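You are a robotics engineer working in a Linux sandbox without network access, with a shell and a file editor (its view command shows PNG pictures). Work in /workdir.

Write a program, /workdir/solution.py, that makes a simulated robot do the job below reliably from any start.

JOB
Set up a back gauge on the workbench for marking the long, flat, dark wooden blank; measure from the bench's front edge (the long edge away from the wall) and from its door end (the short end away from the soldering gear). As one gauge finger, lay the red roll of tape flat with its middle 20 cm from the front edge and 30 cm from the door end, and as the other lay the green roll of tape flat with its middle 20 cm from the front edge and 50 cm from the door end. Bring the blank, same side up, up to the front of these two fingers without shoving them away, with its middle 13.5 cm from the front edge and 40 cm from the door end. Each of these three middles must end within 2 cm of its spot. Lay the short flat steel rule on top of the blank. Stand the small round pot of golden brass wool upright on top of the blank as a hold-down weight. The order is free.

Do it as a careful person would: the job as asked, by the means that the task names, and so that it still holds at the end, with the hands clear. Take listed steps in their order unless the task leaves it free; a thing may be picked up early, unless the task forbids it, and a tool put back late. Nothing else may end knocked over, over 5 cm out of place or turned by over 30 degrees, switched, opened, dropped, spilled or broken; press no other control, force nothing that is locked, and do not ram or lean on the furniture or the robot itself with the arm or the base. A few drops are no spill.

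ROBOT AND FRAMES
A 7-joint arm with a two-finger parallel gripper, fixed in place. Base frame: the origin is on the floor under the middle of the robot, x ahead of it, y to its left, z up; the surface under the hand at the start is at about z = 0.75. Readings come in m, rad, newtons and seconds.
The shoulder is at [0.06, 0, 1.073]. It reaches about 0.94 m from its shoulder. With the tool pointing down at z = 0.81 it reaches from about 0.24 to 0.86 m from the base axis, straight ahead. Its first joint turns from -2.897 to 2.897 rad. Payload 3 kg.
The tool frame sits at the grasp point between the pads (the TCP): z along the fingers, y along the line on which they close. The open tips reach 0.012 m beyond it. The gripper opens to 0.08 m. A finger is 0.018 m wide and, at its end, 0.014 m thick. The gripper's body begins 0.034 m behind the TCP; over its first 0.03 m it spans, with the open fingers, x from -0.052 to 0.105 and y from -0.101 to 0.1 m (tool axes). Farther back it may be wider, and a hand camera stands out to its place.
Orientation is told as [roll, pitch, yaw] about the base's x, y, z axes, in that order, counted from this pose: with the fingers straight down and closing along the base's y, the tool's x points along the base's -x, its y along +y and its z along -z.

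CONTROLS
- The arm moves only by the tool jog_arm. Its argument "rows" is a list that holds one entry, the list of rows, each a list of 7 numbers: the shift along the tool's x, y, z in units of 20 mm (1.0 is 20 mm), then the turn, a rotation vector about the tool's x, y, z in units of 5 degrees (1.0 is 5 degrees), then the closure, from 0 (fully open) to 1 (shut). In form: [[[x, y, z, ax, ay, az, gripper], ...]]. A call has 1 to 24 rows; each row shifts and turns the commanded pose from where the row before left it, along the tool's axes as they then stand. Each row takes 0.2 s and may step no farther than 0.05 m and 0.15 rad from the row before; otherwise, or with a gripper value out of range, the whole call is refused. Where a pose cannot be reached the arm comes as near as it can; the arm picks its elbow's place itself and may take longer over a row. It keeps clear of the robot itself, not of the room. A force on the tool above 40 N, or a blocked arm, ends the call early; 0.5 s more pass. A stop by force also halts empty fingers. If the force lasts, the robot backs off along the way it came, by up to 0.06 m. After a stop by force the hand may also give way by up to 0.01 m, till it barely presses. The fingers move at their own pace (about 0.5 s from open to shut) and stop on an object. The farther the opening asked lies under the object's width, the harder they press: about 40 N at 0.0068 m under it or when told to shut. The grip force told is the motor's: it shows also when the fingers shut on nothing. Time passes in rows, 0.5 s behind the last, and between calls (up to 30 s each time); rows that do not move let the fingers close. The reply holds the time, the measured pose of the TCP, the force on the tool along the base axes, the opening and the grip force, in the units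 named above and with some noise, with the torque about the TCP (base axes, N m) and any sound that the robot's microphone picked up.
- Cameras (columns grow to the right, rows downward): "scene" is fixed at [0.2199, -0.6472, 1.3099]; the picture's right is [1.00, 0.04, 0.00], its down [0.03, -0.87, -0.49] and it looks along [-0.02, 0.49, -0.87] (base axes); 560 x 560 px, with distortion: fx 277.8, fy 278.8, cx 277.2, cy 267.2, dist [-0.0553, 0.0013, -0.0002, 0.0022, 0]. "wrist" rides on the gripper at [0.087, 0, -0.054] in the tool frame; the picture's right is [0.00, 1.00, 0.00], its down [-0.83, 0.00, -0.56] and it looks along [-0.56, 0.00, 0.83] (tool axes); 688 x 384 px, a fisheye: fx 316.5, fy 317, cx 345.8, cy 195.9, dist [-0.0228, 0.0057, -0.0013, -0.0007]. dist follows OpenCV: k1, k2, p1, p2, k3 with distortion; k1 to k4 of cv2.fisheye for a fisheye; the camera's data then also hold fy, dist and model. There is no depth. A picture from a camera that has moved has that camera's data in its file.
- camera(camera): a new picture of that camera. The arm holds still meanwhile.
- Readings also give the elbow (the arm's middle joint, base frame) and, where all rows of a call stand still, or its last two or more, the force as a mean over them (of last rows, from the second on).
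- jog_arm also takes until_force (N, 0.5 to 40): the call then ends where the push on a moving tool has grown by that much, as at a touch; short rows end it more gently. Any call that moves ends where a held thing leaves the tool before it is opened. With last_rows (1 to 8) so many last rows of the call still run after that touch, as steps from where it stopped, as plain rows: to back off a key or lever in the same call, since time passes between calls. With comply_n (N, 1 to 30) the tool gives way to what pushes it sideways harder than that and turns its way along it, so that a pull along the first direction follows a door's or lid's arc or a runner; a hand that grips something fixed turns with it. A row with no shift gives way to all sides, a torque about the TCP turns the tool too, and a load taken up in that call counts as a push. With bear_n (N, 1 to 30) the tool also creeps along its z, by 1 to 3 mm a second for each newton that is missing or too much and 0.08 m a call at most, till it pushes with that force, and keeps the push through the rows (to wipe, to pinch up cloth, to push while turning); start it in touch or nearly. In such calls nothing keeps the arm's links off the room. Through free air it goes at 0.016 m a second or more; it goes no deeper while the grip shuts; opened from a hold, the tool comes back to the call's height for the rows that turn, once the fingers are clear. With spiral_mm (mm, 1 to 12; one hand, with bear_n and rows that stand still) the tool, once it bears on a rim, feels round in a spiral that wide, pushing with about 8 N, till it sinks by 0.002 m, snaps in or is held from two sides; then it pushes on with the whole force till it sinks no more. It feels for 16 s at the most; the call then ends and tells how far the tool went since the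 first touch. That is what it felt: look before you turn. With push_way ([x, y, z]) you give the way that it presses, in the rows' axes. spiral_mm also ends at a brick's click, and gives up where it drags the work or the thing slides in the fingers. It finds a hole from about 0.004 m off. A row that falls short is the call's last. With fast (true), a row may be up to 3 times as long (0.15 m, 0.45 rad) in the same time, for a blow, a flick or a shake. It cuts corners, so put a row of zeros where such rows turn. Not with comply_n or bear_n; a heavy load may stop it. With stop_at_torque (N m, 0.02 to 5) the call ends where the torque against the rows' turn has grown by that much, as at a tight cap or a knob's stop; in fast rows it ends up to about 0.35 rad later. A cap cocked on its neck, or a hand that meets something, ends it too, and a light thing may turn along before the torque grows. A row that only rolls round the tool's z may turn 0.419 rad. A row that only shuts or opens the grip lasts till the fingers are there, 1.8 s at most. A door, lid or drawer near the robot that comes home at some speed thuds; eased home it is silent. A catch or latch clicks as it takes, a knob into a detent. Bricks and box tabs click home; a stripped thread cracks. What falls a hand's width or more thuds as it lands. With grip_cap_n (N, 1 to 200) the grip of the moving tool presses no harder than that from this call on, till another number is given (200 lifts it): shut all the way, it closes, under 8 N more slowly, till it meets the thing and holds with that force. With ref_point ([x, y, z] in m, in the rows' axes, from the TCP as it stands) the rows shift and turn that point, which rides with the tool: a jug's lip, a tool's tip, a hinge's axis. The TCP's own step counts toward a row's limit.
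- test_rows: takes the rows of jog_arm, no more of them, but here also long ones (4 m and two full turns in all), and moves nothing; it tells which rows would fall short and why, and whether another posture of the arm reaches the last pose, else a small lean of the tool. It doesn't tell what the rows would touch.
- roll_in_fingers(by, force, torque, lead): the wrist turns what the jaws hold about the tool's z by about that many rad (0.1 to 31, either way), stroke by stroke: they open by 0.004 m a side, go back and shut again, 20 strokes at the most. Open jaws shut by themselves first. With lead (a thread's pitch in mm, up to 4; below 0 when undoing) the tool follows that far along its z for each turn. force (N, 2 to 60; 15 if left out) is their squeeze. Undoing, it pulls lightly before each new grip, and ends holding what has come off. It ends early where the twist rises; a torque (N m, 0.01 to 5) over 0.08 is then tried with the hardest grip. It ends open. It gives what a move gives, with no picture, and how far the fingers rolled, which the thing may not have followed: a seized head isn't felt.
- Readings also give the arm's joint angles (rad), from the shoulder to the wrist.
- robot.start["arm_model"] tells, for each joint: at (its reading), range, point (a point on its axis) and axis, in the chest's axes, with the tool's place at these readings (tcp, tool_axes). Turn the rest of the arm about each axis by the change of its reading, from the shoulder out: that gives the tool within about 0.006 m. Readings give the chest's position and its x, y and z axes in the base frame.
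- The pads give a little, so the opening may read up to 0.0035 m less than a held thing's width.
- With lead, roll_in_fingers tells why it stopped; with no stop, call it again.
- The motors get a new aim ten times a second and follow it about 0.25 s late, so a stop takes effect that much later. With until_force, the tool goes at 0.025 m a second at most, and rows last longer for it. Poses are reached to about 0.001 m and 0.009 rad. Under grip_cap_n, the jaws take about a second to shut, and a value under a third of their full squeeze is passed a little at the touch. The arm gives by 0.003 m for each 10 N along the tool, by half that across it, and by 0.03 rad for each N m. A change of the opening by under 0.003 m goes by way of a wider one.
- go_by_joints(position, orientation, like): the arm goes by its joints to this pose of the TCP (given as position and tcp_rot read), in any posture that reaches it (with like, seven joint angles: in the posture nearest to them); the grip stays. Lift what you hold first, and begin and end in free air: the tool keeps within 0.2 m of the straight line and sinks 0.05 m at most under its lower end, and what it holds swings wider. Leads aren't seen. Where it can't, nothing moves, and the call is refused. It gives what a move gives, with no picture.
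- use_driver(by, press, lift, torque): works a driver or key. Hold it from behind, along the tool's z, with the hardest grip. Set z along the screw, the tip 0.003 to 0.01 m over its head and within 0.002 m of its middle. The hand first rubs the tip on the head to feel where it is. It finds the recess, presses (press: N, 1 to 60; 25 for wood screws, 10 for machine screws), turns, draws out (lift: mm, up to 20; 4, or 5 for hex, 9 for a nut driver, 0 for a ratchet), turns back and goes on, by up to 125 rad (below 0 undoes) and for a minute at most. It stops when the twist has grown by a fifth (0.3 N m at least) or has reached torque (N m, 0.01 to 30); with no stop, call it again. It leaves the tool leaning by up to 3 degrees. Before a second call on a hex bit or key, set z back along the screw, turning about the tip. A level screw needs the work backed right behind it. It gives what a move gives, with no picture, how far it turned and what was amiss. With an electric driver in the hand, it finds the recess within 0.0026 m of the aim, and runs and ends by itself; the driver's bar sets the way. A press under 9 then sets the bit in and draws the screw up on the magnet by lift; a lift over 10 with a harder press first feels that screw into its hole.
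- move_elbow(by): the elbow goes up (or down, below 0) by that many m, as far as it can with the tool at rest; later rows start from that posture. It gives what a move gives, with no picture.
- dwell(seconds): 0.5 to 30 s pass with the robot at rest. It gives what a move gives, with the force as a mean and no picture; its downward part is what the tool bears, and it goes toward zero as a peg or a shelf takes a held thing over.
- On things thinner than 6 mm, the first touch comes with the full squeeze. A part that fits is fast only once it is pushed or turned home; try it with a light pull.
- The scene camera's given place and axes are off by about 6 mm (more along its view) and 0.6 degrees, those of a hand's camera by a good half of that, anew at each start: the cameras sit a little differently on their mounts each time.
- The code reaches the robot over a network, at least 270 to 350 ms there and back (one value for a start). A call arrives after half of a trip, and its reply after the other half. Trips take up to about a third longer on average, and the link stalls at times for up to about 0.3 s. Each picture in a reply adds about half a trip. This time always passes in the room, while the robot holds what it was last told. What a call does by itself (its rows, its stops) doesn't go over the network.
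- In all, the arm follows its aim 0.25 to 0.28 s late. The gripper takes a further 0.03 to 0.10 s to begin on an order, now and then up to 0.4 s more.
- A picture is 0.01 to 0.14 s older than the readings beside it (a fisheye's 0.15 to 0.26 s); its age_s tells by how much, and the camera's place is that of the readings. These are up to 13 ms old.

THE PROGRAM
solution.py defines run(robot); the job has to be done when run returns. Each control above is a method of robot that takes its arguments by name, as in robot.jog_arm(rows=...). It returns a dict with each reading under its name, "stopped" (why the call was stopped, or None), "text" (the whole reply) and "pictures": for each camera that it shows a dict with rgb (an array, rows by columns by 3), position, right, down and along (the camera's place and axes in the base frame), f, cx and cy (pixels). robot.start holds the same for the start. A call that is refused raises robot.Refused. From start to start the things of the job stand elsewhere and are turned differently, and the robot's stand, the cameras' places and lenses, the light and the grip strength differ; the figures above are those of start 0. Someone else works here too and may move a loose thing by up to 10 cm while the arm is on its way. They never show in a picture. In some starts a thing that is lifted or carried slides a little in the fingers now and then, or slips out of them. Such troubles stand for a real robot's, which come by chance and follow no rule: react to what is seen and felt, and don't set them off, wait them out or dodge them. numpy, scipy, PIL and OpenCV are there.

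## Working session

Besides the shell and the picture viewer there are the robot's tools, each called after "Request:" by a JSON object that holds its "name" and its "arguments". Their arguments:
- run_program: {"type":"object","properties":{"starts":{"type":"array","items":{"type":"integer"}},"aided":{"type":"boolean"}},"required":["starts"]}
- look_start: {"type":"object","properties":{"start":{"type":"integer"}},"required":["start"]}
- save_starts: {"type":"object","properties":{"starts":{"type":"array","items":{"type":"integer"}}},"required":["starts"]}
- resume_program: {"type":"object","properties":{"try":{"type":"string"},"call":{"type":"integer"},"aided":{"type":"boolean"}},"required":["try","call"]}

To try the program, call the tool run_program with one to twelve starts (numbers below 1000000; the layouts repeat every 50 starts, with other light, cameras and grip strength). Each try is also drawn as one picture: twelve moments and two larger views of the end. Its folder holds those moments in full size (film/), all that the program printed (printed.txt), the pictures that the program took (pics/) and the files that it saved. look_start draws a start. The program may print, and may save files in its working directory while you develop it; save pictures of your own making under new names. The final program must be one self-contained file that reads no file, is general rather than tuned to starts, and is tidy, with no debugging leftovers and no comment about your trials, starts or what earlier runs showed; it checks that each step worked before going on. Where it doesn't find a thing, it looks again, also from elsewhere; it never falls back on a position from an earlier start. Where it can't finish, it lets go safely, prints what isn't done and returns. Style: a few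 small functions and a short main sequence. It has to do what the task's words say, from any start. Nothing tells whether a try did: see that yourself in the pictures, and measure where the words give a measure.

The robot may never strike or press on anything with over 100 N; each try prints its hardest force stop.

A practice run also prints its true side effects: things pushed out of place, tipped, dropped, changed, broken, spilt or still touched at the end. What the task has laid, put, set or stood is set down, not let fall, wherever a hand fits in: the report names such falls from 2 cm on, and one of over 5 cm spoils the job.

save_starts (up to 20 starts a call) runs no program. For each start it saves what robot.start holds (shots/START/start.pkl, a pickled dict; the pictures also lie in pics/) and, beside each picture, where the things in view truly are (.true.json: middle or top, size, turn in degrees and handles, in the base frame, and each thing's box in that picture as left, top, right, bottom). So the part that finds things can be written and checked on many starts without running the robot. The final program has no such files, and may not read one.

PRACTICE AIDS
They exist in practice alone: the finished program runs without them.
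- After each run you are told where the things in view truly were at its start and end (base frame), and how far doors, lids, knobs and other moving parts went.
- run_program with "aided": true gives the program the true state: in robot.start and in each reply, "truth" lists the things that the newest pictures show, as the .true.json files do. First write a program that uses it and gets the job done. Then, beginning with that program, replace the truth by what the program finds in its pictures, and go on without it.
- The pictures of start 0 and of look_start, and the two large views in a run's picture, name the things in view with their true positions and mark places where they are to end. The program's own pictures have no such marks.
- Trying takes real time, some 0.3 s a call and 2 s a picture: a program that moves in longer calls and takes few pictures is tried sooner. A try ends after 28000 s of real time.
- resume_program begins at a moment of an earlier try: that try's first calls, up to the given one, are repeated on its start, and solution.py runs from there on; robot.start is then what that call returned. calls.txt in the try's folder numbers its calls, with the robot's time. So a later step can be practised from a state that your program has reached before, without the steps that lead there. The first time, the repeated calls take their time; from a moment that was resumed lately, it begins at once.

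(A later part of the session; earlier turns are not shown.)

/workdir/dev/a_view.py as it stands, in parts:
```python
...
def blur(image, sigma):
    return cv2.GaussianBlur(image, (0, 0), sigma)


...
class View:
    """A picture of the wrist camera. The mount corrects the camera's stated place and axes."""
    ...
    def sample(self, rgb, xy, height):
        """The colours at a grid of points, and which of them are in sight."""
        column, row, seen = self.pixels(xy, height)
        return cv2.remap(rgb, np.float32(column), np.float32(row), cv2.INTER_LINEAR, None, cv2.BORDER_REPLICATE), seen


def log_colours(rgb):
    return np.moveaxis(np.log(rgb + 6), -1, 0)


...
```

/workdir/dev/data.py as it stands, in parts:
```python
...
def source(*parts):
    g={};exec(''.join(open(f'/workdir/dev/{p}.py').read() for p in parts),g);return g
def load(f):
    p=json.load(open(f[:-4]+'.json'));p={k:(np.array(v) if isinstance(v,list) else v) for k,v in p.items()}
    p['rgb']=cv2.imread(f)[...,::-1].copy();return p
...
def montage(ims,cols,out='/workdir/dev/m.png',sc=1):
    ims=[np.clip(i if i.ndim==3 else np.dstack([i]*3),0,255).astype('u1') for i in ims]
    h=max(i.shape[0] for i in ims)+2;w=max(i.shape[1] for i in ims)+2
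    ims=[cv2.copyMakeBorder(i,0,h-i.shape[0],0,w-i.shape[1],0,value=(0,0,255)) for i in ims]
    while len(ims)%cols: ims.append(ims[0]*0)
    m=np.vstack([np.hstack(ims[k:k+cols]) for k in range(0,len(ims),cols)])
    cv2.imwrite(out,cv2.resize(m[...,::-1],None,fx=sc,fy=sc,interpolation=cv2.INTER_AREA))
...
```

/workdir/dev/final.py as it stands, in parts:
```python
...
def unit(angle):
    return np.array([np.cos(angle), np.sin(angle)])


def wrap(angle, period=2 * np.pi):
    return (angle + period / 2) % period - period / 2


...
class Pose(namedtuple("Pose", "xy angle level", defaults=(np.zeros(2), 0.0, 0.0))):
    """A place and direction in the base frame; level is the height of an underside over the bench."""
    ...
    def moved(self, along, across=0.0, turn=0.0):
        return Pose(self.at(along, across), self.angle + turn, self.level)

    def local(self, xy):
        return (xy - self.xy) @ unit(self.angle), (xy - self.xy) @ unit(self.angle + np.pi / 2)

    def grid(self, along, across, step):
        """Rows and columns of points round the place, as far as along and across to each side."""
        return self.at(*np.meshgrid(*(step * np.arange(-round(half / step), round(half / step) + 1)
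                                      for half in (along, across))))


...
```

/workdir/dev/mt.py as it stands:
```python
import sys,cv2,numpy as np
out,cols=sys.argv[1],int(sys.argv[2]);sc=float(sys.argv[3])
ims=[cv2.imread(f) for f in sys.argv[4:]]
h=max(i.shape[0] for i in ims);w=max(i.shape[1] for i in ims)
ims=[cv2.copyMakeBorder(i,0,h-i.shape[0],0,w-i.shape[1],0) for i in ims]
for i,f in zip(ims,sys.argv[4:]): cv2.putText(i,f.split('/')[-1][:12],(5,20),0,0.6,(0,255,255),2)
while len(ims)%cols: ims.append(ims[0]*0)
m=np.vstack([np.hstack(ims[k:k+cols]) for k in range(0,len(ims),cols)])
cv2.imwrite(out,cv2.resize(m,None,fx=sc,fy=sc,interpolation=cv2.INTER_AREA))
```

Request:
{"name": "run_program", "arguments": {"starts": [14,16,17,19,26,27,28,29], "aided": true}}

```text
start 14: the program ran to its end; ended at 304 s after 158 calls; force stops 0; side effects: none; picture: runs/023_start14/film.png
truly, at the start (base frame, m): insulating tape middle [0.305, 0.64, 0.759], turned 49.0 degrees; workbench front top [0.205, 0.46, 0.75], turned -45.0 degrees; insulating tape middle [0.247, 0.7, 0.759], turned -45.0 degrees; dark timber offcut middle [0.45, 0.179, 0.765], turned -45.0 degrees; steel rule middle [0.396, 0.58, 0.751], turned -45.0 degrees; brass wool tip cleaner middle [0.426, 0.59, 0.764], turned 39.0 degrees
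truly, at the end (base frame, m): insulating tape middle [0.097, 0.668, 0.759], turned 49.0 degrees; workbench front top [0.205, 0.46, 0.75], turned -45.0 degrees; insulating tape middle [0.238, 0.529, 0.759], turned -45.0 degrees; dark timber offcut middle [0.127, 0.553, 0.765], turned -42.0 degrees; steel rule middle [0.178, 0.505, 0.776], turned 137.0 degrees; brass wool tip cleaner middle [0.104, 0.575, 0.788], turned 56.0 degrees; tweezers leg middle [0.392, 0.76, 0.755], turned to -0.0 degrees (shut 0.0, open 4.0); steel tweezers middle [0.385, 0.751, 0.751], turned -128.0 degrees; desoldering pump middle [0.246, 0.848, 0.759], turned 10.0 degrees; pump release button middle [0.264, 0.851, 0.771], slid to -0.0 (shut 0.0, open 0.002); player front panel middle [0.53, 0.562, 0.789], turned 40.0 degrees; red lead plug middle [0.519, 0.65, 0.789], turned -68.0 degrees; pump plunger middle [0.287, 0.855, 0.763], slid to 0.034 (shut 0.0, open 0.036); black lead plug middle [0.513, 0.666, 0.789], turned -68.0 degrees; blown fuse middle [0.366, 0.819, 0.756], turned 31.0 degrees; red test probe middle [0.453, 0.743, 0.755], turned -110.0 degrees
truly, parts that move: tweezers leg turns from 0 (shut) to 4 (open) degrees: -0 at the start, -0 to -0 on the way, -0 at the end; meter dial turns from 0 (shut) to 180 (open) degrees: 90 at the start, 90 to 90 on the way, 90 at the end; pump release button slides from 0 (shut) to 2 (open) mm: -0 at the start, -0 to -0 on the way, -0 at the end; pump plunger slides from 0 (shut) to 36 (open) mm: 34 at the start, 34 to 34 on the way, 34 at the end; narrow ribbon cable turns from -12 (shut) to 80 (open) degrees: 2 at the start, 2 to 2 on the way, 2 at the end
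end t=303 pics=43 cpu=16  bench[-2.7, 1.0] red gre bla pot rul

start 16: the program ran to its end; ended at 284 s after 156 calls; force stops 0; side effects: none; picture: runs/023_start16/film.png
truly, at the start (base frame, m): insulating tape middle [0.318, 0.559, 0.759], turned -45.0 degrees; workbench front top [0.205, 0.389, 0.75], turned -45.0 degrees; insulating tape middle [0.273, 0.64, 0.759], turned -68.0 degrees; dark timber offcut middle [0.31, 0.21, 0.765], turned -45.0 degrees; steel rule middle [0.396, 0.509, 0.751], turned -45.0 degrees; brass wool tip cleaner middle [0.417, 0.446, 0.764], turned -45.0 degrees
truly, at the end (base frame, m): insulating tape middle [0.098, 0.597, 0.759], turned -45.0 degrees; workbench front top [0.205, 0.389, 0.75], turned -45.0 degrees; insulating tape middle [0.238, 0.459, 0.759], turned -72.0 degrees; dark timber offcut middle [0.127, 0.483, 0.765], turned -43.0 degrees; steel rule middle [0.178, 0.433, 0.776], turned 137.0 degrees; brass wool tip cleaner middle [0.104, 0.502, 0.788], turned -28.0 degrees; tweezers leg middle [0.392, 0.689, 0.755], turned to -0.0 degrees (shut 0.0, open 4.0); steel tweezers middle [0.385, 0.68, 0.751], turned -128.0 degrees; desoldering pump middle [0.246, 0.777, 0.759], turned 10.0 degrees; player front panel middle [0.53, 0.491, 0.789], turned 40.0 degrees; red lead plug middle [0.519, 0.579, 0.789], turned -68.0 degrees; black lead plug middle [0.513, 0.596, 0.789], turned -68.0 degrees; pump plunger middle [0.287, 0.784, 0.763], slid to 0.034 (shut 0.0, open 0.036); blown fuse middle [0.366, 0.748, 0.756], turned 31.0 degrees; red test probe middle [0.453, 0.672, 0.755], turned -110.0 degrees; large cross screwdriver middle [0.529, 0.425, 0.795], turned -133.0 degrees
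truly, parts that move: tweezers leg turns from 0 (shut) to 4 (open) degrees: -0 at the start, -0 to -0 on the way, -0 at the end; pump plunger slides from 0 (shut) to 36 (open) mm: 34 at the start, 34 to 34 on the way, 34 at the end; narrow ribbon cable turns from -12 (shut) to 80 (open) degrees: 2 at the start, 2 to 2 on the way, 2 at the end; pump release button slides from 0 (shut) to 2 (open) mm: -0 at the start, -0 to -0 on the way, -0 at the end; meter dial turns from 0 (shut) to 180 (open) degrees: 90 at the start, 90 to 90 on the way, 90 at the end; select button slides from 0 (shut) to 2 (open) mm: -0 at the start, -0 to -0 on the way, -0 at the end; wide ribbon cable turns from -12 (shut) to 80 (open) degrees: -0 at the start, -0 to -0 on the way, -0 at the end
end t=284 pics=42 cpu=17  bench[-2.3, 1.4] red gre bla pot rul

start 17: the program ran to its end; ended at 67 s after 39 calls; force stops 0; side effects: none; picture: runs/023_start17/film.png
truly, at the start (base frame, m): insulating tape middle [0.675, 0.185, 0.759], turned 58.0 degrees; workbench front top [0.47, 0.13, 0.75], turned -90.0 degrees; insulating tape middle [0.64, 0.286, 0.759], turned -78.0 degrees; dark timber offcut middle [0.5, -0.086, 0.765], turned -90.0 degrees; steel rule middle [0.69, 0.08, 0.751], turned -90.0 degrees; brass wool tip cleaner middle [0.699, 0.076, 0.764], turned -146.0 degrees; player front panel middle [0.772, -0.028, 0.789], turned -5.0 degrees; large cross screwdriver middle [0.724, -0.074, 0.795], turned -178.0 degrees; player top cover middle [0.787, -0.12, 0.765], turned -95.0 degrees; red lead plug middle [0.827, 0.042, 0.789], turned -113.0 degrees; black lead plug middle [0.834, 0.058, 0.789], turned -113.0 degrees; white vape middle [0.835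, -0.152, 0.791], turned -76.0 degrees; oval cap middle [0.865, -0.098, 0.792], turned -112.0 degrees; meter dial middle [0.874, 0.042, 0.796], turned to 90.0 degrees (shut 0.0, open 180.0); soldering iron middle [0.718, -0.355, 0.789], turned 0.0 degrees
truly, at the end (base frame, m): insulating tape middle [0.675, 0.185, 0.759], turned 58.0 degrees; workbench front top [0.47, 0.13, 0.75], turned -90.0 degrees; insulating tape middle [0.64, 0.286, 0.759], turned -78.0 degrees; dark timber offcut middle [0.5, -0.086, 0.765], turned -90.0 degrees; steel rule middle [0.69, 0.08, 0.751], turned -90.0 degrees; brass wool tip cleaner middle [0.699, 0.076, 0.764], turned -146.0 degrees; soldering station plug middle [0.725, -0.735, 0.792], turned -90.0 degrees; iron cord middle [0.69, -0.522, 0.755]; soldering station cord middle [0.758, -0.662, 0.765]; solder reel middle [0.686, -0.428, 0.761], turned 0.0 degrees; soldering iron middle [0.718, -0.355, 0.789], turned 0.0 degrees; iron stand middle [0.729, -0.355, 0.779], turned -90.0 degrees
truly, parts that move: meter dial turns from 0 (shut) to 180 (open) degrees: 90 at the start, 90 to 90 on the way, 90 at the end; station power switch turns from -12 (shut) to 12 (open) degrees: -12 at the start, -12 to -12 on the way, -12 at the end; temperature dial turns from -125 (shut) to 125 (open) degrees: -125 at the start, -125 to -125 on the way, -125 at the end; voltage knob turns from -135 (shut) to 135 (open) degrees: -135 at the start, -135 to -135 on the way, -135 at the end; supply power switch turns from -12 (shut) to 12 (open) degrees: -12 at the start, -12 to -12 on the way, -12 at the end; current knob turns from -135 (shut) to 135 (open) degrees: -135 at the start, -135 to -135 on the way, -135 at the end
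Stopped: the red tape was not found. Not done: red tape, green tape, blank, pot, rule
end t=67 pics=19 cpu=2

start 19: the program ran to its end; ended at 295 s after 158 calls; force stops 0; side effects: none; picture: runs/023_start19/film.png
truly, at the start (base frame, m): insulating tape middle [0.357, 0.62, 0.759], turned -62.0 degrees; workbench front top [0.24, 0.424, 0.75], turned -45.0 degrees; insulating tape middle [0.283, 0.665, 0.759], turned -45.0 degrees; dark timber offcut middle [0.413, 0.218, 0.765], turned -45.0 degrees; steel rule middle [0.431, 0.545, 0.751], turned -45.0 degrees; brass wool tip cleaner middle [0.452, 0.481, 0.764], turned -45.0 degrees
truly, at the end (base frame, m): insulating tape middle [0.135, 0.632, 0.759], turned -63.0 degrees; workbench front top [0.24, 0.424, 0.75], turned -45.0 degrees; insulating tape middle [0.275, 0.492, 0.759], turned -45.0 degrees; dark timber offcut middle [0.161, 0.517, 0.765], turned -42.0 degrees; steel rule middle [0.211, 0.468, 0.776], turned 138.0 degrees; brass wool tip cleaner middle [0.137, 0.537, 0.788], turned -27.0 degrees; tweezers leg middle [0.427, 0.724, 0.755], turned to -0.0 degrees (shut 0.0, open 4.0); steel tweezers middle [0.421, 0.715, 0.751], turned -128.0 degrees; desoldering pump middle [0.281, 0.812, 0.759], turned 10.0 degrees; pump release button middle [0.3, 0.816, 0.771], slid to -0.0 (shut 0.0, open 0.002); player front panel middle [0.565, 0.527, 0.789], turned 40.0 degrees; pump plunger middle [0.322, 0.82, 0.763], slid to 0.034 (shut 0.0, open 0.036); red lead plug middle [0.555, 0.615, 0.789], turned -68.0 degrees; black lead plug middle [0.548, 0.631, 0.789], turned -68.0 degrees; blown fuse middle [0.402, 0.783, 0.756], turned 31.0 degrees; red test probe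 middle [0.489, 0.707, 0.755], turned -110.0 degrees
truly, parts that move: tweezers leg turns from 0 (shut) to 4 (open) degrees: -0 at the start, -0 to -0 on the way, -0 at the end; pump release button slides from 0 (shut) to 2 (open) mm: -0 at the start, -0 to -0 on the way, -0 at the end; pump plunger slides from 0 (shut) to 36 (open) mm: 34 at the start, 34 to 34 on the way, 34 at the end; meter dial turns from 0 (shut) to 180 (open) degrees: 90 at the start, 90 to 90 on the way, 90 at the end; narrow ribbon cable turns from -12 (shut) to 80 (open) degrees: 2 at the start, 2 to 2 on the way, 2 at the end; select button slides from 0 (shut) to 2 (open) mm: -0 at the start, -0 to -0 on the way, -0 at the end; wide ribbon cable turns from -12 (shut) to 80 (open) degrees: -0 at the start, -0 to -0 on the way, -0 at the end
end t=295 pics=43 cpu=17  bench[-3.5, 1.9] red gre bla pot rul

start 26: the program ran to its end; ended at 306 s after 158 calls; force stops 0; side effects: none; picture: runs/023_start26/film.png
truly, at the start (base frame, m): insulating tape middle [0.353, 0.665, 0.759], turned -45.0 degrees; workbench front top [0.24, 0.495, 0.75], turned -45.0 degrees; insulating tape middle [0.283, 0.736, 0.759], turned -45.0 degrees; dark timber offcut middle [0.497, 0.134, 0.765], turned -45.0 degrees; steel rule middle [0.431, 0.615, 0.751], turned -45.0 degrees; brass wool tip cleaner middle [0.465, 0.625, 0.764], turned -50.0 degrees; soldering iron middle [0.758, 0.327, 0.789], turned 45.0 degrees; solder reel middle [0.787, 0.253, 0.761], turned 45.0 degrees; iron stand middle [0.766, 0.335, 0.779], turned -45.0 degrees
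truly, at the end (base frame, m): insulating tape middle [0.133, 0.704, 0.759], turned -44.0 degrees; workbench front top [0.24, 0.495, 0.75], turned -45.0 degrees; insulating tape middle [0.275, 0.563, 0.759], turned -45.0 degrees; dark timber offcut middle [0.164, 0.588, 0.765], turned -43.0 degrees; steel rule middle [0.214, 0.538, 0.776], turned 136.0 degrees; brass wool tip cleaner middle [0.141, 0.61, 0.788], turned -33.0 degrees; tweezers leg middle [0.427, 0.795, 0.755], turned to -0.0 degrees (shut 0.0, open 4.0); steel tweezers middle [0.42, 0.786, 0.751], turned -128.0 degrees; desoldering pump middle [0.281, 0.883, 0.759], turned 10.0 degrees; player front panel middle [0.565, 0.597, 0.789], turned 40.0 degrees; red lead plug middle [0.555, 0.685, 0.789], turned -68.0 degrees; black lead plug middle [0.548, 0.702, 0.789], turned -68.0 degrees; pump plunger middle [0.322, 0.89, 0.763], slid to 0.034 (shut 0.0, open 0.036); blown fuse middle [0.402, 0.854, 0.756], turned 31.0 degrees; red test probe middle [0.489, 0.778, 0.755], turned -110.0 degrees; large cross screwdriver middle [0.564, 0.531, 0.795], turned -133.0 degrees
truly, parts that move: tweezers leg turns from 0 (shut) to 4 (open) degrees: -0 at the start, -0 to -0 on the way, -0 at the end; meter dial turns from 0 (shut) to 180 (open) degrees: 90 at the start, 90 to 90 on the way, 90 at the end; pump plunger slides from 0 (shut) to 36 (open) mm: 34 at the start, 34 to 34 on the way, 34 at the end; pump release button slides from 0 (shut) to 2 (open) mm: -0 at the start, -0 to -0 on the way, -0 at the end; narrow ribbon cable turns from -12 (shut) to 80 (open) degrees: 2 at the start, 2 to 2 on the way, 2 at the end; wide ribbon cable turns from -12 (shut) to 80 (open) degrees: -0 at the start, -0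 to -0 on the way, -0 at the end; volume shaft turns from 0 (shut) to 270 (open) degrees: 0 at the start, 0 to 0 on the way, 0 at the end; top grey drawer unit drawer slides from 0 (shut) to 455 (open) mm: 0 at the start, 0 to 0 on the way, 0 at the end
end t=306 pics=43 cpu=17  bench[-3.1, 2.4] red gre bla pot rul

start 27: the program ran to its end; ended at 296 s after 156 calls; force stops 0; side effects: none; picture: runs/023_start27/film.png
truly, at the start (base frame, m): insulating tape middle [0.67, 0.27, 0.759], turned -90.0 degrees; workbench front top [0.47, 0.23, 0.75], turned -90.0 degrees; insulating tape middle [0.686, 0.353, 0.759], turned -165.0 degrees; dark timber offcut middle [0.421, -0.042, 0.765], turned -90.0 degrees; steel rule middle [0.69, 0.18, 0.751], turned -90.0 degrees; brass wool tip cleaner middle [0.719, 0.19, 0.764], turned -85.0 degrees; soldering iron middle [0.717, -0.255, 0.789], turned 0.0 degrees; solder reel middle [0.686, -0.328, 0.761], turned 0.0 degrees; iron stand middle [0.729, -0.255, 0.779], turned -90.0 degrees; iron cord middle [0.69, -0.422, 0.755]; cleaning dish middle [0.8, -0.182, 0.76], turned -90.0 degrees; player top cover middle [0.787, -0.02, 0.765], turned -95.0 degrees
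truly, at the end (base frame, m): insulating tape middle [0.54, 0.453, 0.759], turned -90.0 degrees; workbench front top [0.47, 0.23, 0.75], turned -90.0 degrees; insulating tape middle [0.542, 0.254, 0.759], turned -166.0 degrees; dark timber offcut middle [0.481, 0.351, 0.765], turned -88.0 degrees; steel rule middle [0.481, 0.282, 0.776], turned 91.0 degrees; brass wool tip cleaner middle [0.479, 0.386, 0.788], turned -68.0 degrees; tweezers leg middle [0.814, 0.309, 0.755], turned to -0.0 degrees (shut 0.0, open 4.0); desoldering pump middle [0.773, 0.475, 0.759], turned -35.0 degrees; steel tweezers middle [0.803, 0.308, 0.751], turned -173.0 degrees; player front panel middle [0.772, 0.072, 0.789], turned -5.0 degrees; pump plunger middle [0.808, 0.451, 0.763], slid to 0.034 (shut 0.0, open 0.036); red lead plug middle [0.827, 0.142, 0.789], turned -113.0 degrees; black lead plug middle [0.834, 0.158, 0.789], turned -113.0 degrees; blown fuse middle [0.838, 0.369, 0.756], turned -14.0 degrees; red test probe middle [0.846, 0.254, 0.755], turned -155.0 degrees; red test lead middle [0.866, 0.244, 0.763]
truly, parts that move: tweezers leg turns from 0 (shut) to 4 (open) degrees: -0 at the start, -0 to -0 on the way, -0 at the end; meter dial turns from 0 (shut) to 180 (open) degrees: 90 at the start, 90 to 90 on the way, 90 at the end; pump plunger slides from 0 (shut) to 36 (open) mm: 34 at the start, 34 to 34 on the way, 34 at the end; pump release button slides from 0 (shut) to 2 (open) mm: -0 at the start, -0 to -0 on the way, -0 at the end; narrow ribbon cable turns from -12 (shut) to 80 (open) degrees: 2 at the start, 2 to 2 on the way, 2 at the end; wide ribbon cable turns from -12 (shut) to 80 (open) degrees: -0 at the start, -0 to -0 on the way, -0 at the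 end; volume shaft turns from 0 (shut) to 270 (open) degrees: 0 at the start, 0 to 0 on the way, 0 at the end
end t=296 pics=43 cpu=17  bench[-3.1, 0.8] red gre bla pot rul

start 28: the program ran to its end; ended at 289 s after 157 calls; force stops 0; side effects: none; picture: runs/023_start28/film.png
truly, at the start (base frame, m): insulating tape middle [0.283, 0.665, 0.759], turned -45.0 degrees; workbench front top [0.17, 0.495, 0.75], turned -45.0 degrees; insulating tape middle [0.212, 0.735, 0.759], turned -45.0 degrees; dark timber offcut middle [0.308, 0.331, 0.765], turned -45.0 degrees; steel rule middle [0.361, 0.615, 0.751], turned -45.0 degrees; brass wool tip cleaner middle [0.352, 0.563, 0.763], turned 43.0 degrees; player front panel middle [0.495, 0.597, 0.789], turned 40.0 degrees; large cross screwdriver middle [0.494, 0.531, 0.795], turned -133.0 degrees; player top cover middle [0.571, 0.542, 0.765], turned -50.0 degrees; red lead plug middle [0.484, 0.685, 0.789], turned -68.0 degrees; white vape middle [0.627, 0.554, 0.791], turned -31.0 degrees; black lead plug middle [0.478, 0.702, 0.789], turned -68.0 degrees; soldering iron middle [0.688, 0.327, 0.789], turned 45.0 degrees; oval cap middle [0.61, 0.613, 0.792], turned -67.0 degrees; meter dial middle [0.518, 0.718, 0.796], turned to 90.0 degrees (shut 0.0, open 180.0)
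truly, at the end (base frame, m): insulating tape middle [0.066, 0.702, 0.759], turned -45.0 degrees; workbench front top [0.17, 0.495, 0.75], turned -45.0 degrees; insulating tape middle [0.207, 0.559, 0.759], turned -44.0 degrees; dark timber offcut middle [0.094, 0.588, 0.765], turned -43.0 degrees; steel rule middle [0.145, 0.538, 0.776], turned 136.0 degrees; brass wool tip cleaner middle [0.071, 0.611, 0.788], turned 74.0 degrees; tweezers leg middle [0.357, 0.795, 0.755], turned to -0.0 degrees (shut 0.0, open 4.0); steel tweezers middle [0.35, 0.786, 0.751], turned -128.0 degrees; desoldering pump middle [0.211, 0.883, 0.759], turned 10.0 degrees; player front panel middle [0.495, 0.597, 0.789], turned 40.0 degrees; red lead plug middle [0.484, 0.685, 0.789], turned -68.0 degrees; black lead plug middle [0.478, 0.702, 0.789], turned -68.0 degrees; pump plunger middle [0.252, 0.89, 0.763], slid to 0.034 (shut 0.0, open 0.036); blown fuse middle [0.331, 0.854, 0.756], turned 31.0 degrees; red test probe middle [0.418, 0.778, 0.755], turned -110.0 degrees; large cross screwdriver middle [0.494, 0.531, 0.795], turned -133.0 degrees
truly, parts that move: meter dial turns from 0 (shut) to 180 (open) degrees: 90 at the start, 90 to 90 on the way, 90 at the end; tweezers leg turns from 0 (shut) to 4 (open) degrees: -0 at the start, -0 to -0 on the way, -0 at the end; pump plunger slides from 0 (shut) to 36 (open) mm: 34 at the start, 34 to 34 on the way, 34 at the end; pump release button slides from 0 (shut) to 2 (open) mm: -0 at the start, -0 to -0 on the way, -0 at the end; narrow ribbon cable turns from -12 (shut) to 80 (open) degrees: 2 at the start, 2 to 2 on the way, 2 at the end
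end t=288 pics=42 cpu=16  bench[-0.7, 2.2] red gre bla pot rul

start 29: the program ran to its end; ended at 397 s after 217 calls; force stops 0; side effects: none; picture: runs/023_start29/film.png
truly, at the start (base frame, m): insulating tape middle [0.67, 0.22, 0.759], turned -90.0 degrees; workbench front top [0.47, 0.18, 0.75], turned -90.0 degrees; insulating tape middle [0.67, 0.32, 0.759], turned -90.0 degrees; dark timber offcut middle [0.458, -0.164, 0.765], turned -90.0 degrees; steel rule middle [0.69, 0.13, 0.751], turned -90.0 degrees; brass wool tip cleaner middle [0.72, 0.095, 0.764], turned -175.0 degrees; player front panel middle [0.772, 0.022, 0.789], turned -5.0 degrees; large cross screwdriver middle [0.724, -0.024, 0.795], turned -178.0 degrees; red lead plug middle [0.827, 0.092, 0.789], turned -113.0 degrees; black lead plug middle [0.834, 0.108, 0.789], turned -113.0 degrees
truly, at the end (base frame, m): insulating tape middle [0.542, 0.403, 0.759], turned -89.0 degrees; workbench front top [0.47, 0.18, 0.75], turned -90.0 degrees; insulating tape middle [0.543, 0.206, 0.759], turned -91.0 degrees; dark timber offcut middle [0.481, 0.301, 0.765], turned -88.0 degrees; steel rule middle [0.481, 0.232, 0.776], turned 91.0 degrees; brass wool tip cleaner middle [0.48, 0.334, 0.788], turned -159.0 degrees; tweezers leg middle [0.814, 0.26, 0.755], turned to -0.0 degrees (shut 0.0, open 4.0); steel tweezers middle [0.803, 0.258, 0.751], turned -173.0 degrees; desoldering pump middle [0.773, 0.425, 0.759], turned -35.0 degrees; player front panel middle [0.772, 0.022, 0.789], turned -5.0 degrees; pump plunger middle [0.808, 0.401, 0.763], slid to 0.034 (shut 0.0, open 0.036); red lead plug middle [0.827, 0.092, 0.789], turned -113.0 degrees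; black lead plug middle [0.834, 0.108, 0.789], turned -113.0 degrees; blown fuse middle [0.838, 0.32, 0.756], turned -14.0 degrees; red test probe middle [0.846, 0.204, 0.755], turned -155.0 degrees; large cross screwdriver middle [0.724, -0.024, 0.795], turned -178.0 degrees
truly, parts that move: tweezers leg turns from 0 (shut) to 4 (open) degrees: -0 at the start, -0 to -0 on the way, -0 at the end; meter dial turns from 0 (shut) to 180 (open) degrees: 90 at the start, 90 to 90 on the way, 90 at the end; pump plunger slides from 0 (shut) to 36 (open) mm: 34 at the start, 34 to 34 on the way, 34 at the end; pump release button slides from 0 (shut) to 2 (open) mm: -0 at the start, -0 to -0 on the way, -0 at the end; narrow ribbon cable turns from -12 (shut) to 80 (open) degrees: 2 at the start, 2 to 2 on the way, 2 at the end; select button slides from 0 (shut) to 2 (open) mm: -0 at the start, -0 to -0 on the way, -0 at the end; wide ribbon cable turns from -12 (shut) to 80 (open) degrees: -0 at the start, -0 to -0 on the way, -0 at the end
end t=397 pics=52 cpu=24  bench[-3.3, 1.0] red gre bla STOPPED bla STOPPED bla pot rul LOST rul
```

View /workdir/runs/022_start5/film.png

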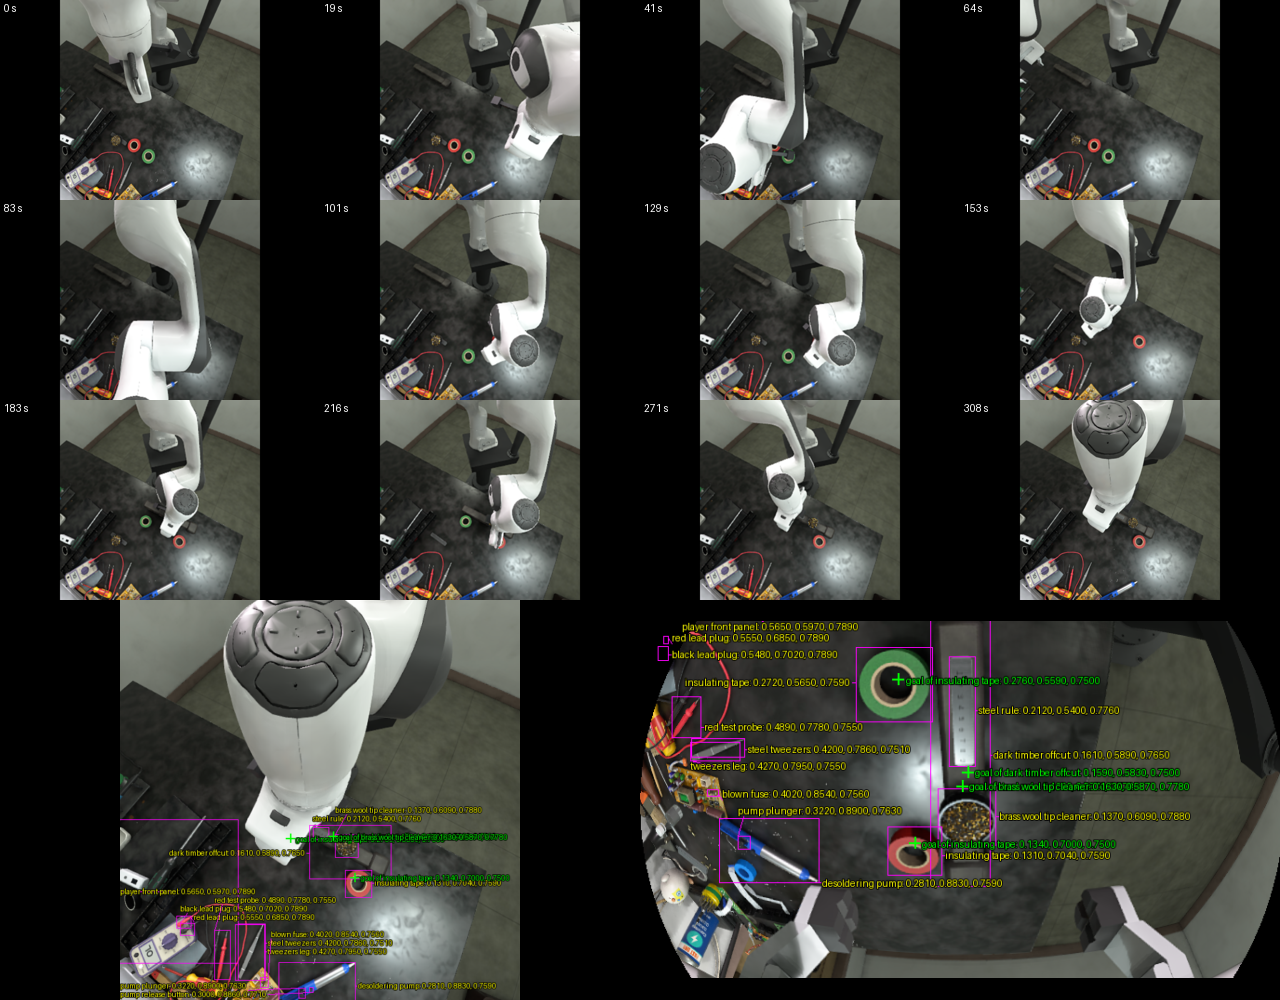

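```bash
cd /workdir/runs; cat 023_start17/log.txt; cut -c1-170 023_start17/calls.txt | head -50; echo; grep -v "see" 023_start29/log.txt; grep "see.*blank" 023_start29/log.txt; cd ../dev; python3 mt.py m.png 4 0.45 $(ls ../runs/023_start17/pics/*wrist.png | head -20)
```

```text
corner 0.51 (0.652 0.176) 0.0
1 3.2 s go_by_joints
2 3.6 s camera
3 9.1 s go_by_joints
4 9.5 s camera
5 12.7 s go_by_joints
6 13.1 s camera
7 15.6 s go_by_joints
8 16.0 s camera
9 18.4 s go_by_joints
10 18.8 s camera
11 21.6 s go_by_joints
12 22.0 s camera
13 25.0 s go_by_joints
14 25.4 s camera
15 30.0 s go_by_joints
16 30.4 s camera
17 32.8 s go_by_joints
18 33.1 s camera
19 35.3 s go_by_joints
20 35.7 s camera
21 37.9 s go_by_joints
22 38.2 s camera
23 40.5 s go_by_joints
24 40.9 s camera
25 42.5 s go_by_joints
26 43.0 s camera
27 45.8 s go_by_joints
28 46.2 s camera
29 49.7 s go_by_joints
30 50.1 s camera
31 54.8 s go_by_joints
32 55.2 s camera
33 57.6 s go_by_joints
34 58.0 s camera
35 60.9 s go_by_joints
36 61.4 s camera
37 64.3 s go_by_joints
38 64.7 s camera
39 66.8 s jog_arm

corner 0.14 (1.008 0.006) 0.0
corner 0.18 (0.742 0.006) 0.1
corner 0.07 (0.515 0.006) -0.1
corner 0.37 (0.008 0.006) 0.0
 close 8 red tape 0.12 True t=28
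 close 12 green tape 0.12 True t=41
mount 21 [ 2.4  1.3 -4.9  6.8  0.3 -0.7] scatter 0.20
corner 0.16 (-0.003 0.000) 0.2
 close 20 blank 0.17 True t=75
 close 22 pot 0.12 True t=85
 close 23 green tape 0.12 True t=90
 close 24 red tape 0.12 True t=93
bench error [[-3.3, 1.0], [-3.3, 1.6]]
 close 25 red tape 0.075 True t=97
PICK red tape True (0.483 0.327) hd 150 h 0.0158 gap 0.0611 t=106
 via (0.450 0.260)
CARRY red tape True (0.300 0.200) goal (0.300 0.200) hd 150 h 0.0283 gap 0.0611 None t=112
   short stopped in row 10: the force on the tool changed by as much as was ask [] h 0.0155
 close 26 red tape 0.12 True t=121
REVIEW red tape 0.0012 True
 close 27 green tape 0.075 True t=126
PICK green tape True (0.385 0.328) hd 165 h 0.0163 gap 0.0594 t=133
 via (0.442 0.264)
CARRY green tape True (0.500 0.200) goal (0.500 0.200) hd 165 h 0.0279 gap 0.0589 None t=138
   short stopped in row 3: the force on the tool changed by as much as was aske [] h 0.0279
 close 28 green tape 0.12 True t=146
REVIEW green tape 0.0008 True
 close 29 blank 0.075 True t=151
PICK blank True (0.850 0.114) hd -180 h 0.0150 gap 0.0400 t=163
 via (0.633 0.114)
   short stopped in row 2: the force on the tool changed by as much as was aske [] h 0.0280
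CARRY blank False (0.385 0.112) goal (0.400 0.139) hd -178 h 0.0280 gap 0.0398 stopped in row 2: the force on the tool changed by as much as was asked; the commanded pose now lies on the row's line, as far along as the tool got t=172
   short stopped in row 2: the force on the tool changed by as much as was aske [] h 0.0280
 close 30 blank 0.17 False t=182
 close 31 blank 0.17 True t=185
REVIEW blank 0.0356 False
 close 32 blank 0.075 True t=188
PICK blank True (0.405 0.111) hd -178 h 0.0152 gap 0.0400 t=200
 via (0.410 0.113)
   short stopped in row 2: the force on the tool changed by as much as was aske [] h 0.0278
CARRY blank False (0.385 0.114) goal (0.400 0.139) hd -178 h 0.0278 gap 0.0397 stopped in row 2: the force on the tool changed by as much as was asked; the commanded pose now lies on the row's line, as far along as the tool got t=205
   short stopped in row 2: the force on the tool changed by as much as was aske [] h 0.0277
 close 33 blank 0.17 False t=215
 close 34 blank 0.17 True t=217
REVIEW blank 0.0261 False
 close 35 blank 0.075 True t=221
PICK blank True (0.392 0.113) hd -178 h 0.0147 gap 0.0401 t=233
 via (0.403 0.114)
CARRY blank True (0.385 0.139) goal (0.400 0.139) hd -178 h 0.0269 gap 0.0401 None t=237
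   short stopped in row 9: the force on the tool changed by as much as was aske [] h 0.0146
 close 36 blank 0.17 True t=248
REVIEW blank 0.0025 True
 close 37 pot 0.075 True t=255
PICK pot True (0.606 0.377) hd 0 h 0.0199 gap 0.0551 t=262
 via (0.476 0.257)
CARRY pot True (0.367 0.138) goal (0.367 0.137) hd 17 h 0.0573 gap 0.0551 None t=271
   short stopped in row 9: the force on the tool changed by as much as was aske [] h 0.0447
 close 38 blank 0.17 True t=282
REVIEW blank 0.0019 True
 close 39 pot 0.12 True t=286
REVIEW pot 0.0016 True
 close 41 rule 0.12 True t=299
 close 42 rule 0.075 True t=303
   short stopped in row 19: the force on the tool changed by as much as was ask [] h 0.0133
PICK rule True (0.574 0.346) hd 0 h 0.0128 gap 0.0171 t=317
 via (0.518 0.243)
CARRY rule False (0.564 0.346) goal (0.472 0.141) hd -178 h 0.0403 gap 0.0135 None t=319
   short stopped in row 1: the held thing left the tool; the commanded pose is  [] h 0.0402
 close 43 blank 0.17 True t=326
REVIEW blank 0.0020 True
 close 44 rule 0.12 True t=330
REVIEW rule 0.2298 False
 close 45 rule 0.075 True t=334
   short stopped in row 19: the force on the tool changed by as much as was ask [] h 0.0133
PICK rule True (0.565 0.346) hd 0 h 0.0129 gap 0.0171 t=348
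 via (0.518 0.243)
CARRY rule True (0.471 0.141) goal (0.471 0.141) hd -178 h 0.0503 gap 0.0171 None t=360
   short stopped in row 9: the force on the tool changed by as much as was aske [] h 0.0382
 close 46 blank 0.17 True t=372
REVIEW blank 0.0021 True
 close 47 rule 0.12 True t=376
REVIEW rule 0.0013 True
 close 48 red tape 0.12 True t=380
REVIEW red tape 0.0010 True
 close 49 green tape 0.12 True t=383
REVIEW green tape 0.0008 True
 close 50 blank 0.17 True t=387
REVIEW blank 0.0023 True
 close 51 pot 0.12 True t=391
REVIEW pot 0.0015 True
 close 52 rule 0.12 True t=393
REVIEW rule 0.0009 True
  see 18 blank 0.41 None 
  see 19 blank 0.71 (0.864 0.117) 1 0.000 err -3.2 1.3 1.2deg lev 0.000 tilt 0
  see 20 blank 0.77 (0.869 0.115) -0 0.000 err 1.6 -0.6 -0.3deg lev 0.000 tilt 0
  see 29 blank 0.87 (0.865 0.114) 0 0.000 err -2.0 -1.1 0.2deg lev 0.000 tilt 0
  see 30 blank 0.74 (0.424 0.113) 2 0.000 err -0.3 -1.0 0.2deg lev 0.000 tilt 0
  see 31 blank 0.79 (0.423 0.113) 2 0.000 err -0.9 -0.8 -0.3deg lev 0.000 tilt 0
  see 32 blank 0.82 (0.421 0.112) 2 0.000 err -3.1 -1.5 0.2deg lev 0.000 tilt 0
  see 33 blank 0.78 (0.410 0.114) 2 0.000 err 0.2 -0.3 -0.3deg lev 0.000 tilt 0
  see 34 blank 0.79 (0.409 0.115) 2 0.000 err -0.9 -0.1 0.2deg lev 0.000 tilt 0
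  see 35 blank 0.82 (0.407 0.113) 2 0.000 err -3.4 -1.2 -0.3deg lev 0.000 tilt 0
  see 36 blank 0.77 (0.402 0.138) 2 0.000 err -0.4 -1.3 -0.3deg lev 0.000 tilt 0
  see 38 blank 0.67 (0.402 0.138) 2 0.000 err -0.5 -1.6 0.2deg lev 0.000 tilt 0
  see 43 blank 0.68 (0.401 0.139) 2 0.000 err -0.8 -0.9 -0.3deg lev 0.000 tilt 0
  see 46 blank 0.55 (0.402 0.138) 2 0.000 err -0.1 -1.4 0.2deg lev 0.000 tilt 0
  see 50 blank 0.54 (0.402 0.139) 2 0.000 err -0.5 -0.8 -0.3deg lev 0.000 tilt 0
```

View /workdir/dev/m.png

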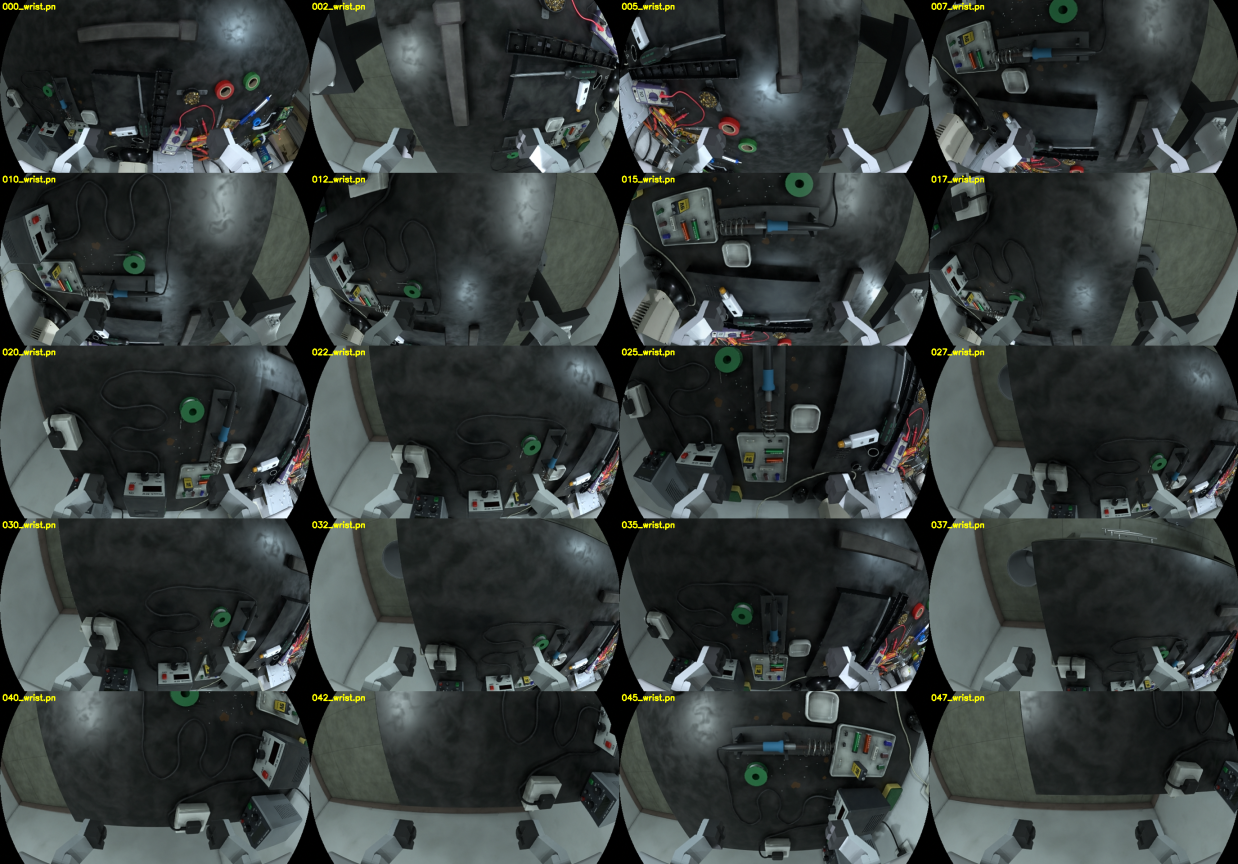

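```bash
cd /workdir/dev && cat > t18.py <<'EOF'
from data import *
G=source('a_head','a_view');globals().update(G)
import os
def bench_of(n):
    for f in glob.glob(f'/workdir/shots/{n%50}/**/*.true.json',recursive=True):
        T=json.load(open(f));T=T if isinstance(T,list) else T.get('things') or list(T.values())[0]
        for t in T:
            if t['name']=='workbench front': return Pose(np.array(t['top'][:2]),np.radians(t['yaw'])).moved(-0.52,-0.13)
def runs():
    for r in sorted(glob.glob('/workdir/runs/0[1-9][0-9]_start*')):
        if int(r.split('/')[-1][:3])<19: continue
        n=int(r.split('start')[1]);B=bench_of(n)
        if B is None and os.path.exists(r+'/state.pkl'): B=Pose(*pickle.load(open(r+'/state.pkl','rb'))['bench'])
        yield r,B,sorted(glob.glob(r+'/pics/*wrist.png'))
def cues(rgb):
    r,g,b=log_colours(rgb);return r,g,b
def profile(views,line,along,across,step,cue,wide):
    points,votes,count=line.grid(along,across,step),0.0,0
    for view in views:
        rgb,seen=view.sample(view.rgb,points,0.0)
        f=cue(*log_colours(cv2.GaussianBlur(rgb,(0,0),2,sigmaY=0.7)))
        v=np.tanh((f[:-2]-f[2:])/0.1)*seen[1:-1]
        votes+=v.sum(axis=1);count+=seen[1:-1].sum(axis=1)
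    return votes/np.maximum(count,len(views)*along/step),points[1:-1].mean(axis=1)
CUES={'old':lambda r,g,b:g-b+0.15*g,'gm':lambda r,g,b:2*g-r-b+0.15*g,'g2':lambda r,g,b:1.5*g-.5*r-b+0.1*g,'gm0':lambda r,g,b:2*g-r-b}
if __name__=='__main__':
  for r,B,F in runs():
    V=[View(load(f),np.zeros(6)) for f in F[:3]];o=[]
    for name,cue in CUES.items():
        t=f=0
        for way in np.radians(np.arange(0,360,2)):
            line=Pose(0.35*unit(way),way-np.pi/2);s,p=profile(V,line,0.5,0.25,0.008,cue,0)
            ok=(abs(B.local(p)[1])<0.035)&(abs(wrap(line.angle-B.angle))<0.12)
            t=max(t,(s*ok).max())
            if (s*~ok).max()>f: f=(s*~ok).max();w=(B.local(p[(s*~ok).argmax()])[1],np.degrees(wrap(line.angle-B.angle)))
        o.append('%s %.2f/%.2f(%.2f,%.0f)'%(name,t,f,*w))
    print(r[-11:],' '.join(o),flush=True)
EOF
ls /workdir/shots/17 /workdir/shots/17/*; time python3 t18.py
```

```text
/workdir/shots/17/start.pkl

/workdir/shots/17:
pics
start.pkl

/workdir/shots/17/pics:
000_scene.json
000_scene.png
000_scene.true.json
000_wrist.json
000_wrist.png
000_wrist.true.json
/019_start0 old 0.37/0.28(0.04,4) gm 0.39/0.30(0.24,-10) g2 0.38/0.27(0.24,-10) gm0 0.37/0.27(0.24,-10)
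019_start22 old 0.55/0.37(0.04,-1) gm 0.62/0.31(0.19,-19) g2 0.53/0.26(0.19,-19) gm0 0.47/0.29(-0.02,-7)
/019_start8 old 0.46/0.24(0.04,-5) gm 0.48/0.25(0.04,-5) g2 0.44/0.23(0.04,-5) gm0 0.37/0.19(0.04,-5)
/020_start1 old 0.51/0.32(0.12,-2) gm 0.53/0.28(-0.02,8) g2 0.57/0.23(-0.02,8) gm0 0.58/0.24(-0.02,16)
020_start18 old 0.43/0.33(0.04,-7) gm 0.45/0.38(0.05,-7) g2 0.39/0.28(0.04,-7) gm0 0.33/0.23(-0.03,7)
020_start20 old 0.53/0.37(-0.12,43) gm 0.56/0.29(-0.12,43) g2 0.52/0.25(-0.02,57) gm0 0.44/0.32(-0.04,59)
020_start21 old 0.56/0.26(-0.01,-7) gm 0.57/0.27(-0.01,-7) g2 0.54/0.25(-0.01,-7) gm0 0.45/0.21(0.04,39)
020_start24 old 0.72/0.32(0.08,-1) gm 0.75/0.33(-0.00,7) g2 0.66/0.26(-0.01,-7) gm0 0.49/0.30(0.01,7)
/020_start6 old 0.44/0.35(-0.04,6) gm 0.46/0.36(-0.04,6) g2 0.39/0.32(-0.04,6) gm0 0.34/0.31(0.00,-64)
021_start10 old 0.66/0.25(-0.18,45) gm 0.68/0.35(0.23,-15) g2 0.63/0.30(0.23,-15) gm0 0.51/0.32(0.23,-15)
021_start15 old 0.51/0.38(-0.04,-5) gm 0.54/0.37(-0.04,-5) g2 0.49/0.34(-0.04,-5) gm0 0.48/0.28(-0.07,55)
/021_start2 old 0.61/0.32(0.11,-2) gm 0.61/0.37(0.23,-14) g2 0.60/0.31(0.23,-14) gm0 0.52/0.37(0.23,-14)
021_start22 old 0.55/0.37(0.04,-1) gm 0.63/0.31(0.19,-19) g2 0.53/0.26(0.19,-19) gm0 0.47/0.29(-0.02,-7)
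/021_start3 old 0.64/0.29(0.03,7) gm 0.66/0.31(0.03,7) g2 0.62/0.26(0.03,7) gm0 0.51/0.26(0.04,39)
/021_start8 old 0.46/0.25(0.04,-5) gm 0.48/0.25(0.04,-5) g2 0.43/0.24(0.04,-5) gm0 0.37/0.19(0.04,-5)
022_start11 old 0.46/0.21(0.02,-7) gm 0.47/0.24(0.22,-13) g2 0.44/0.21(0.02,-7) gm0 0.40/0.20(0.02,-7)
022_start12 old 0.59/0.36(0.02,-7) gm 0.59/0.40(0.03,-7) g2 0.54/0.30(0.02,-7) gm0 0.46/0.21(-0.04,9)
022_start13 old 0.61/0.25(0.11,-1) gm 0.63/0.38(0.17,-19) g2 0.59/0.31(0.15,-21) gm0 0.50/0.37(0.17,-19)
/022_start5 old 0.64/0.21(-0.00,-7) gm 0.67/0.24(-0.04,53) g2 0.62/0.22(-0.04,53) gm0 0.51/0.24(-0.04,53)
/022_start7 old 0.44/0.34(0.15,-1) gm 0.46/0.29(0.15,1) g2 0.44/0.23(0.15,1) gm0 0.41/0.21(0.06,47)
/022_start9 old 0.48/0.39(0.14,-1) gm 0.50/0.31(0.14,-1) g2 0.46/0.26(0.14,-1) gm0 0.37/0.17(0.04,-5)
023_start14 old 0.50/0.37(-0.03,-7) gm 0.54/0.40(0.23,-13) g2 0.49/0.35(0.23,-13) gm0 0.41/0.38(0.23,-13)
023_start16 old 0.44/0.21(0.05,7) gm 0.50/0.26(-0.13,43) g2 0.49/0.27(0.05,7) gm0 0.52/0.33(0.05,7)
023_start17 old 0.23/0.36(0.18,0) gm 0.25/0.27(0.22,-14) g2 0.25/0.25(0.22,-14) gm0 0.26/0.23(0.14,-22)
023_start19 old 0.67/0.29(0.14,-1) gm 0.72/0.37(0.23,-15) g2 0.65/0.31(0.23,-15) gm0 0.53/0.33(0.23,-15)
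023_start26 old 0.52/0.38(0.08,-1) gm 0.51/0.39(0.04,-7) g2 0.46/0.30(0.04,-7) gm0 0.36/0.24(-0.04,9)
023_start27 old 0.46/0.24(0.04,-6) gm 0.47/0.25(0.04,-6) g2 0.46/0.22(0.04,-6) gm0 0.39/0.17(0.12,-38)
023_start28 old 0.60/0.38(0.12,-1) gm 0.60/0.35(0.24,-9) g2 0.57/0.27(0.24,-9) gm0 0.45/0.25(0.24,-9)
023_start29 old 0.42/0.21(0.14,-4) gm 0.45/0.42(0.05,48) g2 0.43/0.36(0.05,48) gm0 0.44/0.36(0.23,-12)
real	0m35.220s
user	0m35.214s
sys	0m0.064s
```

```bash
cd /workdir/dev && cat > t19.py <<'EOF'
from t18 import *
ims=[]
for r,B,F in runs():
    if not any(r.endswith(k) for k in ('023_start17','023_start29','020_start6','019_start0')): continue
    V=[View(load(f),np.zeros(6)) for f in F[:3]]
    P=B.moved(0.75,0.05).grid(0.6,0.45,0.004)
    for v in V[1:]:
        rgb,seen=v.sample(v.rgb,P,0.0);R,Gn,Bl=log_colours(blur(rgb,1))
        ims.append((rgb*seen[...,None]*2)[::-1]);ims.append((128+400*(1.5*Gn-.5*R-Bl))[::-1]*seen[::-1])
montage(ims,4)
EOF
python3 t19.py
```

```text
(no output)
```

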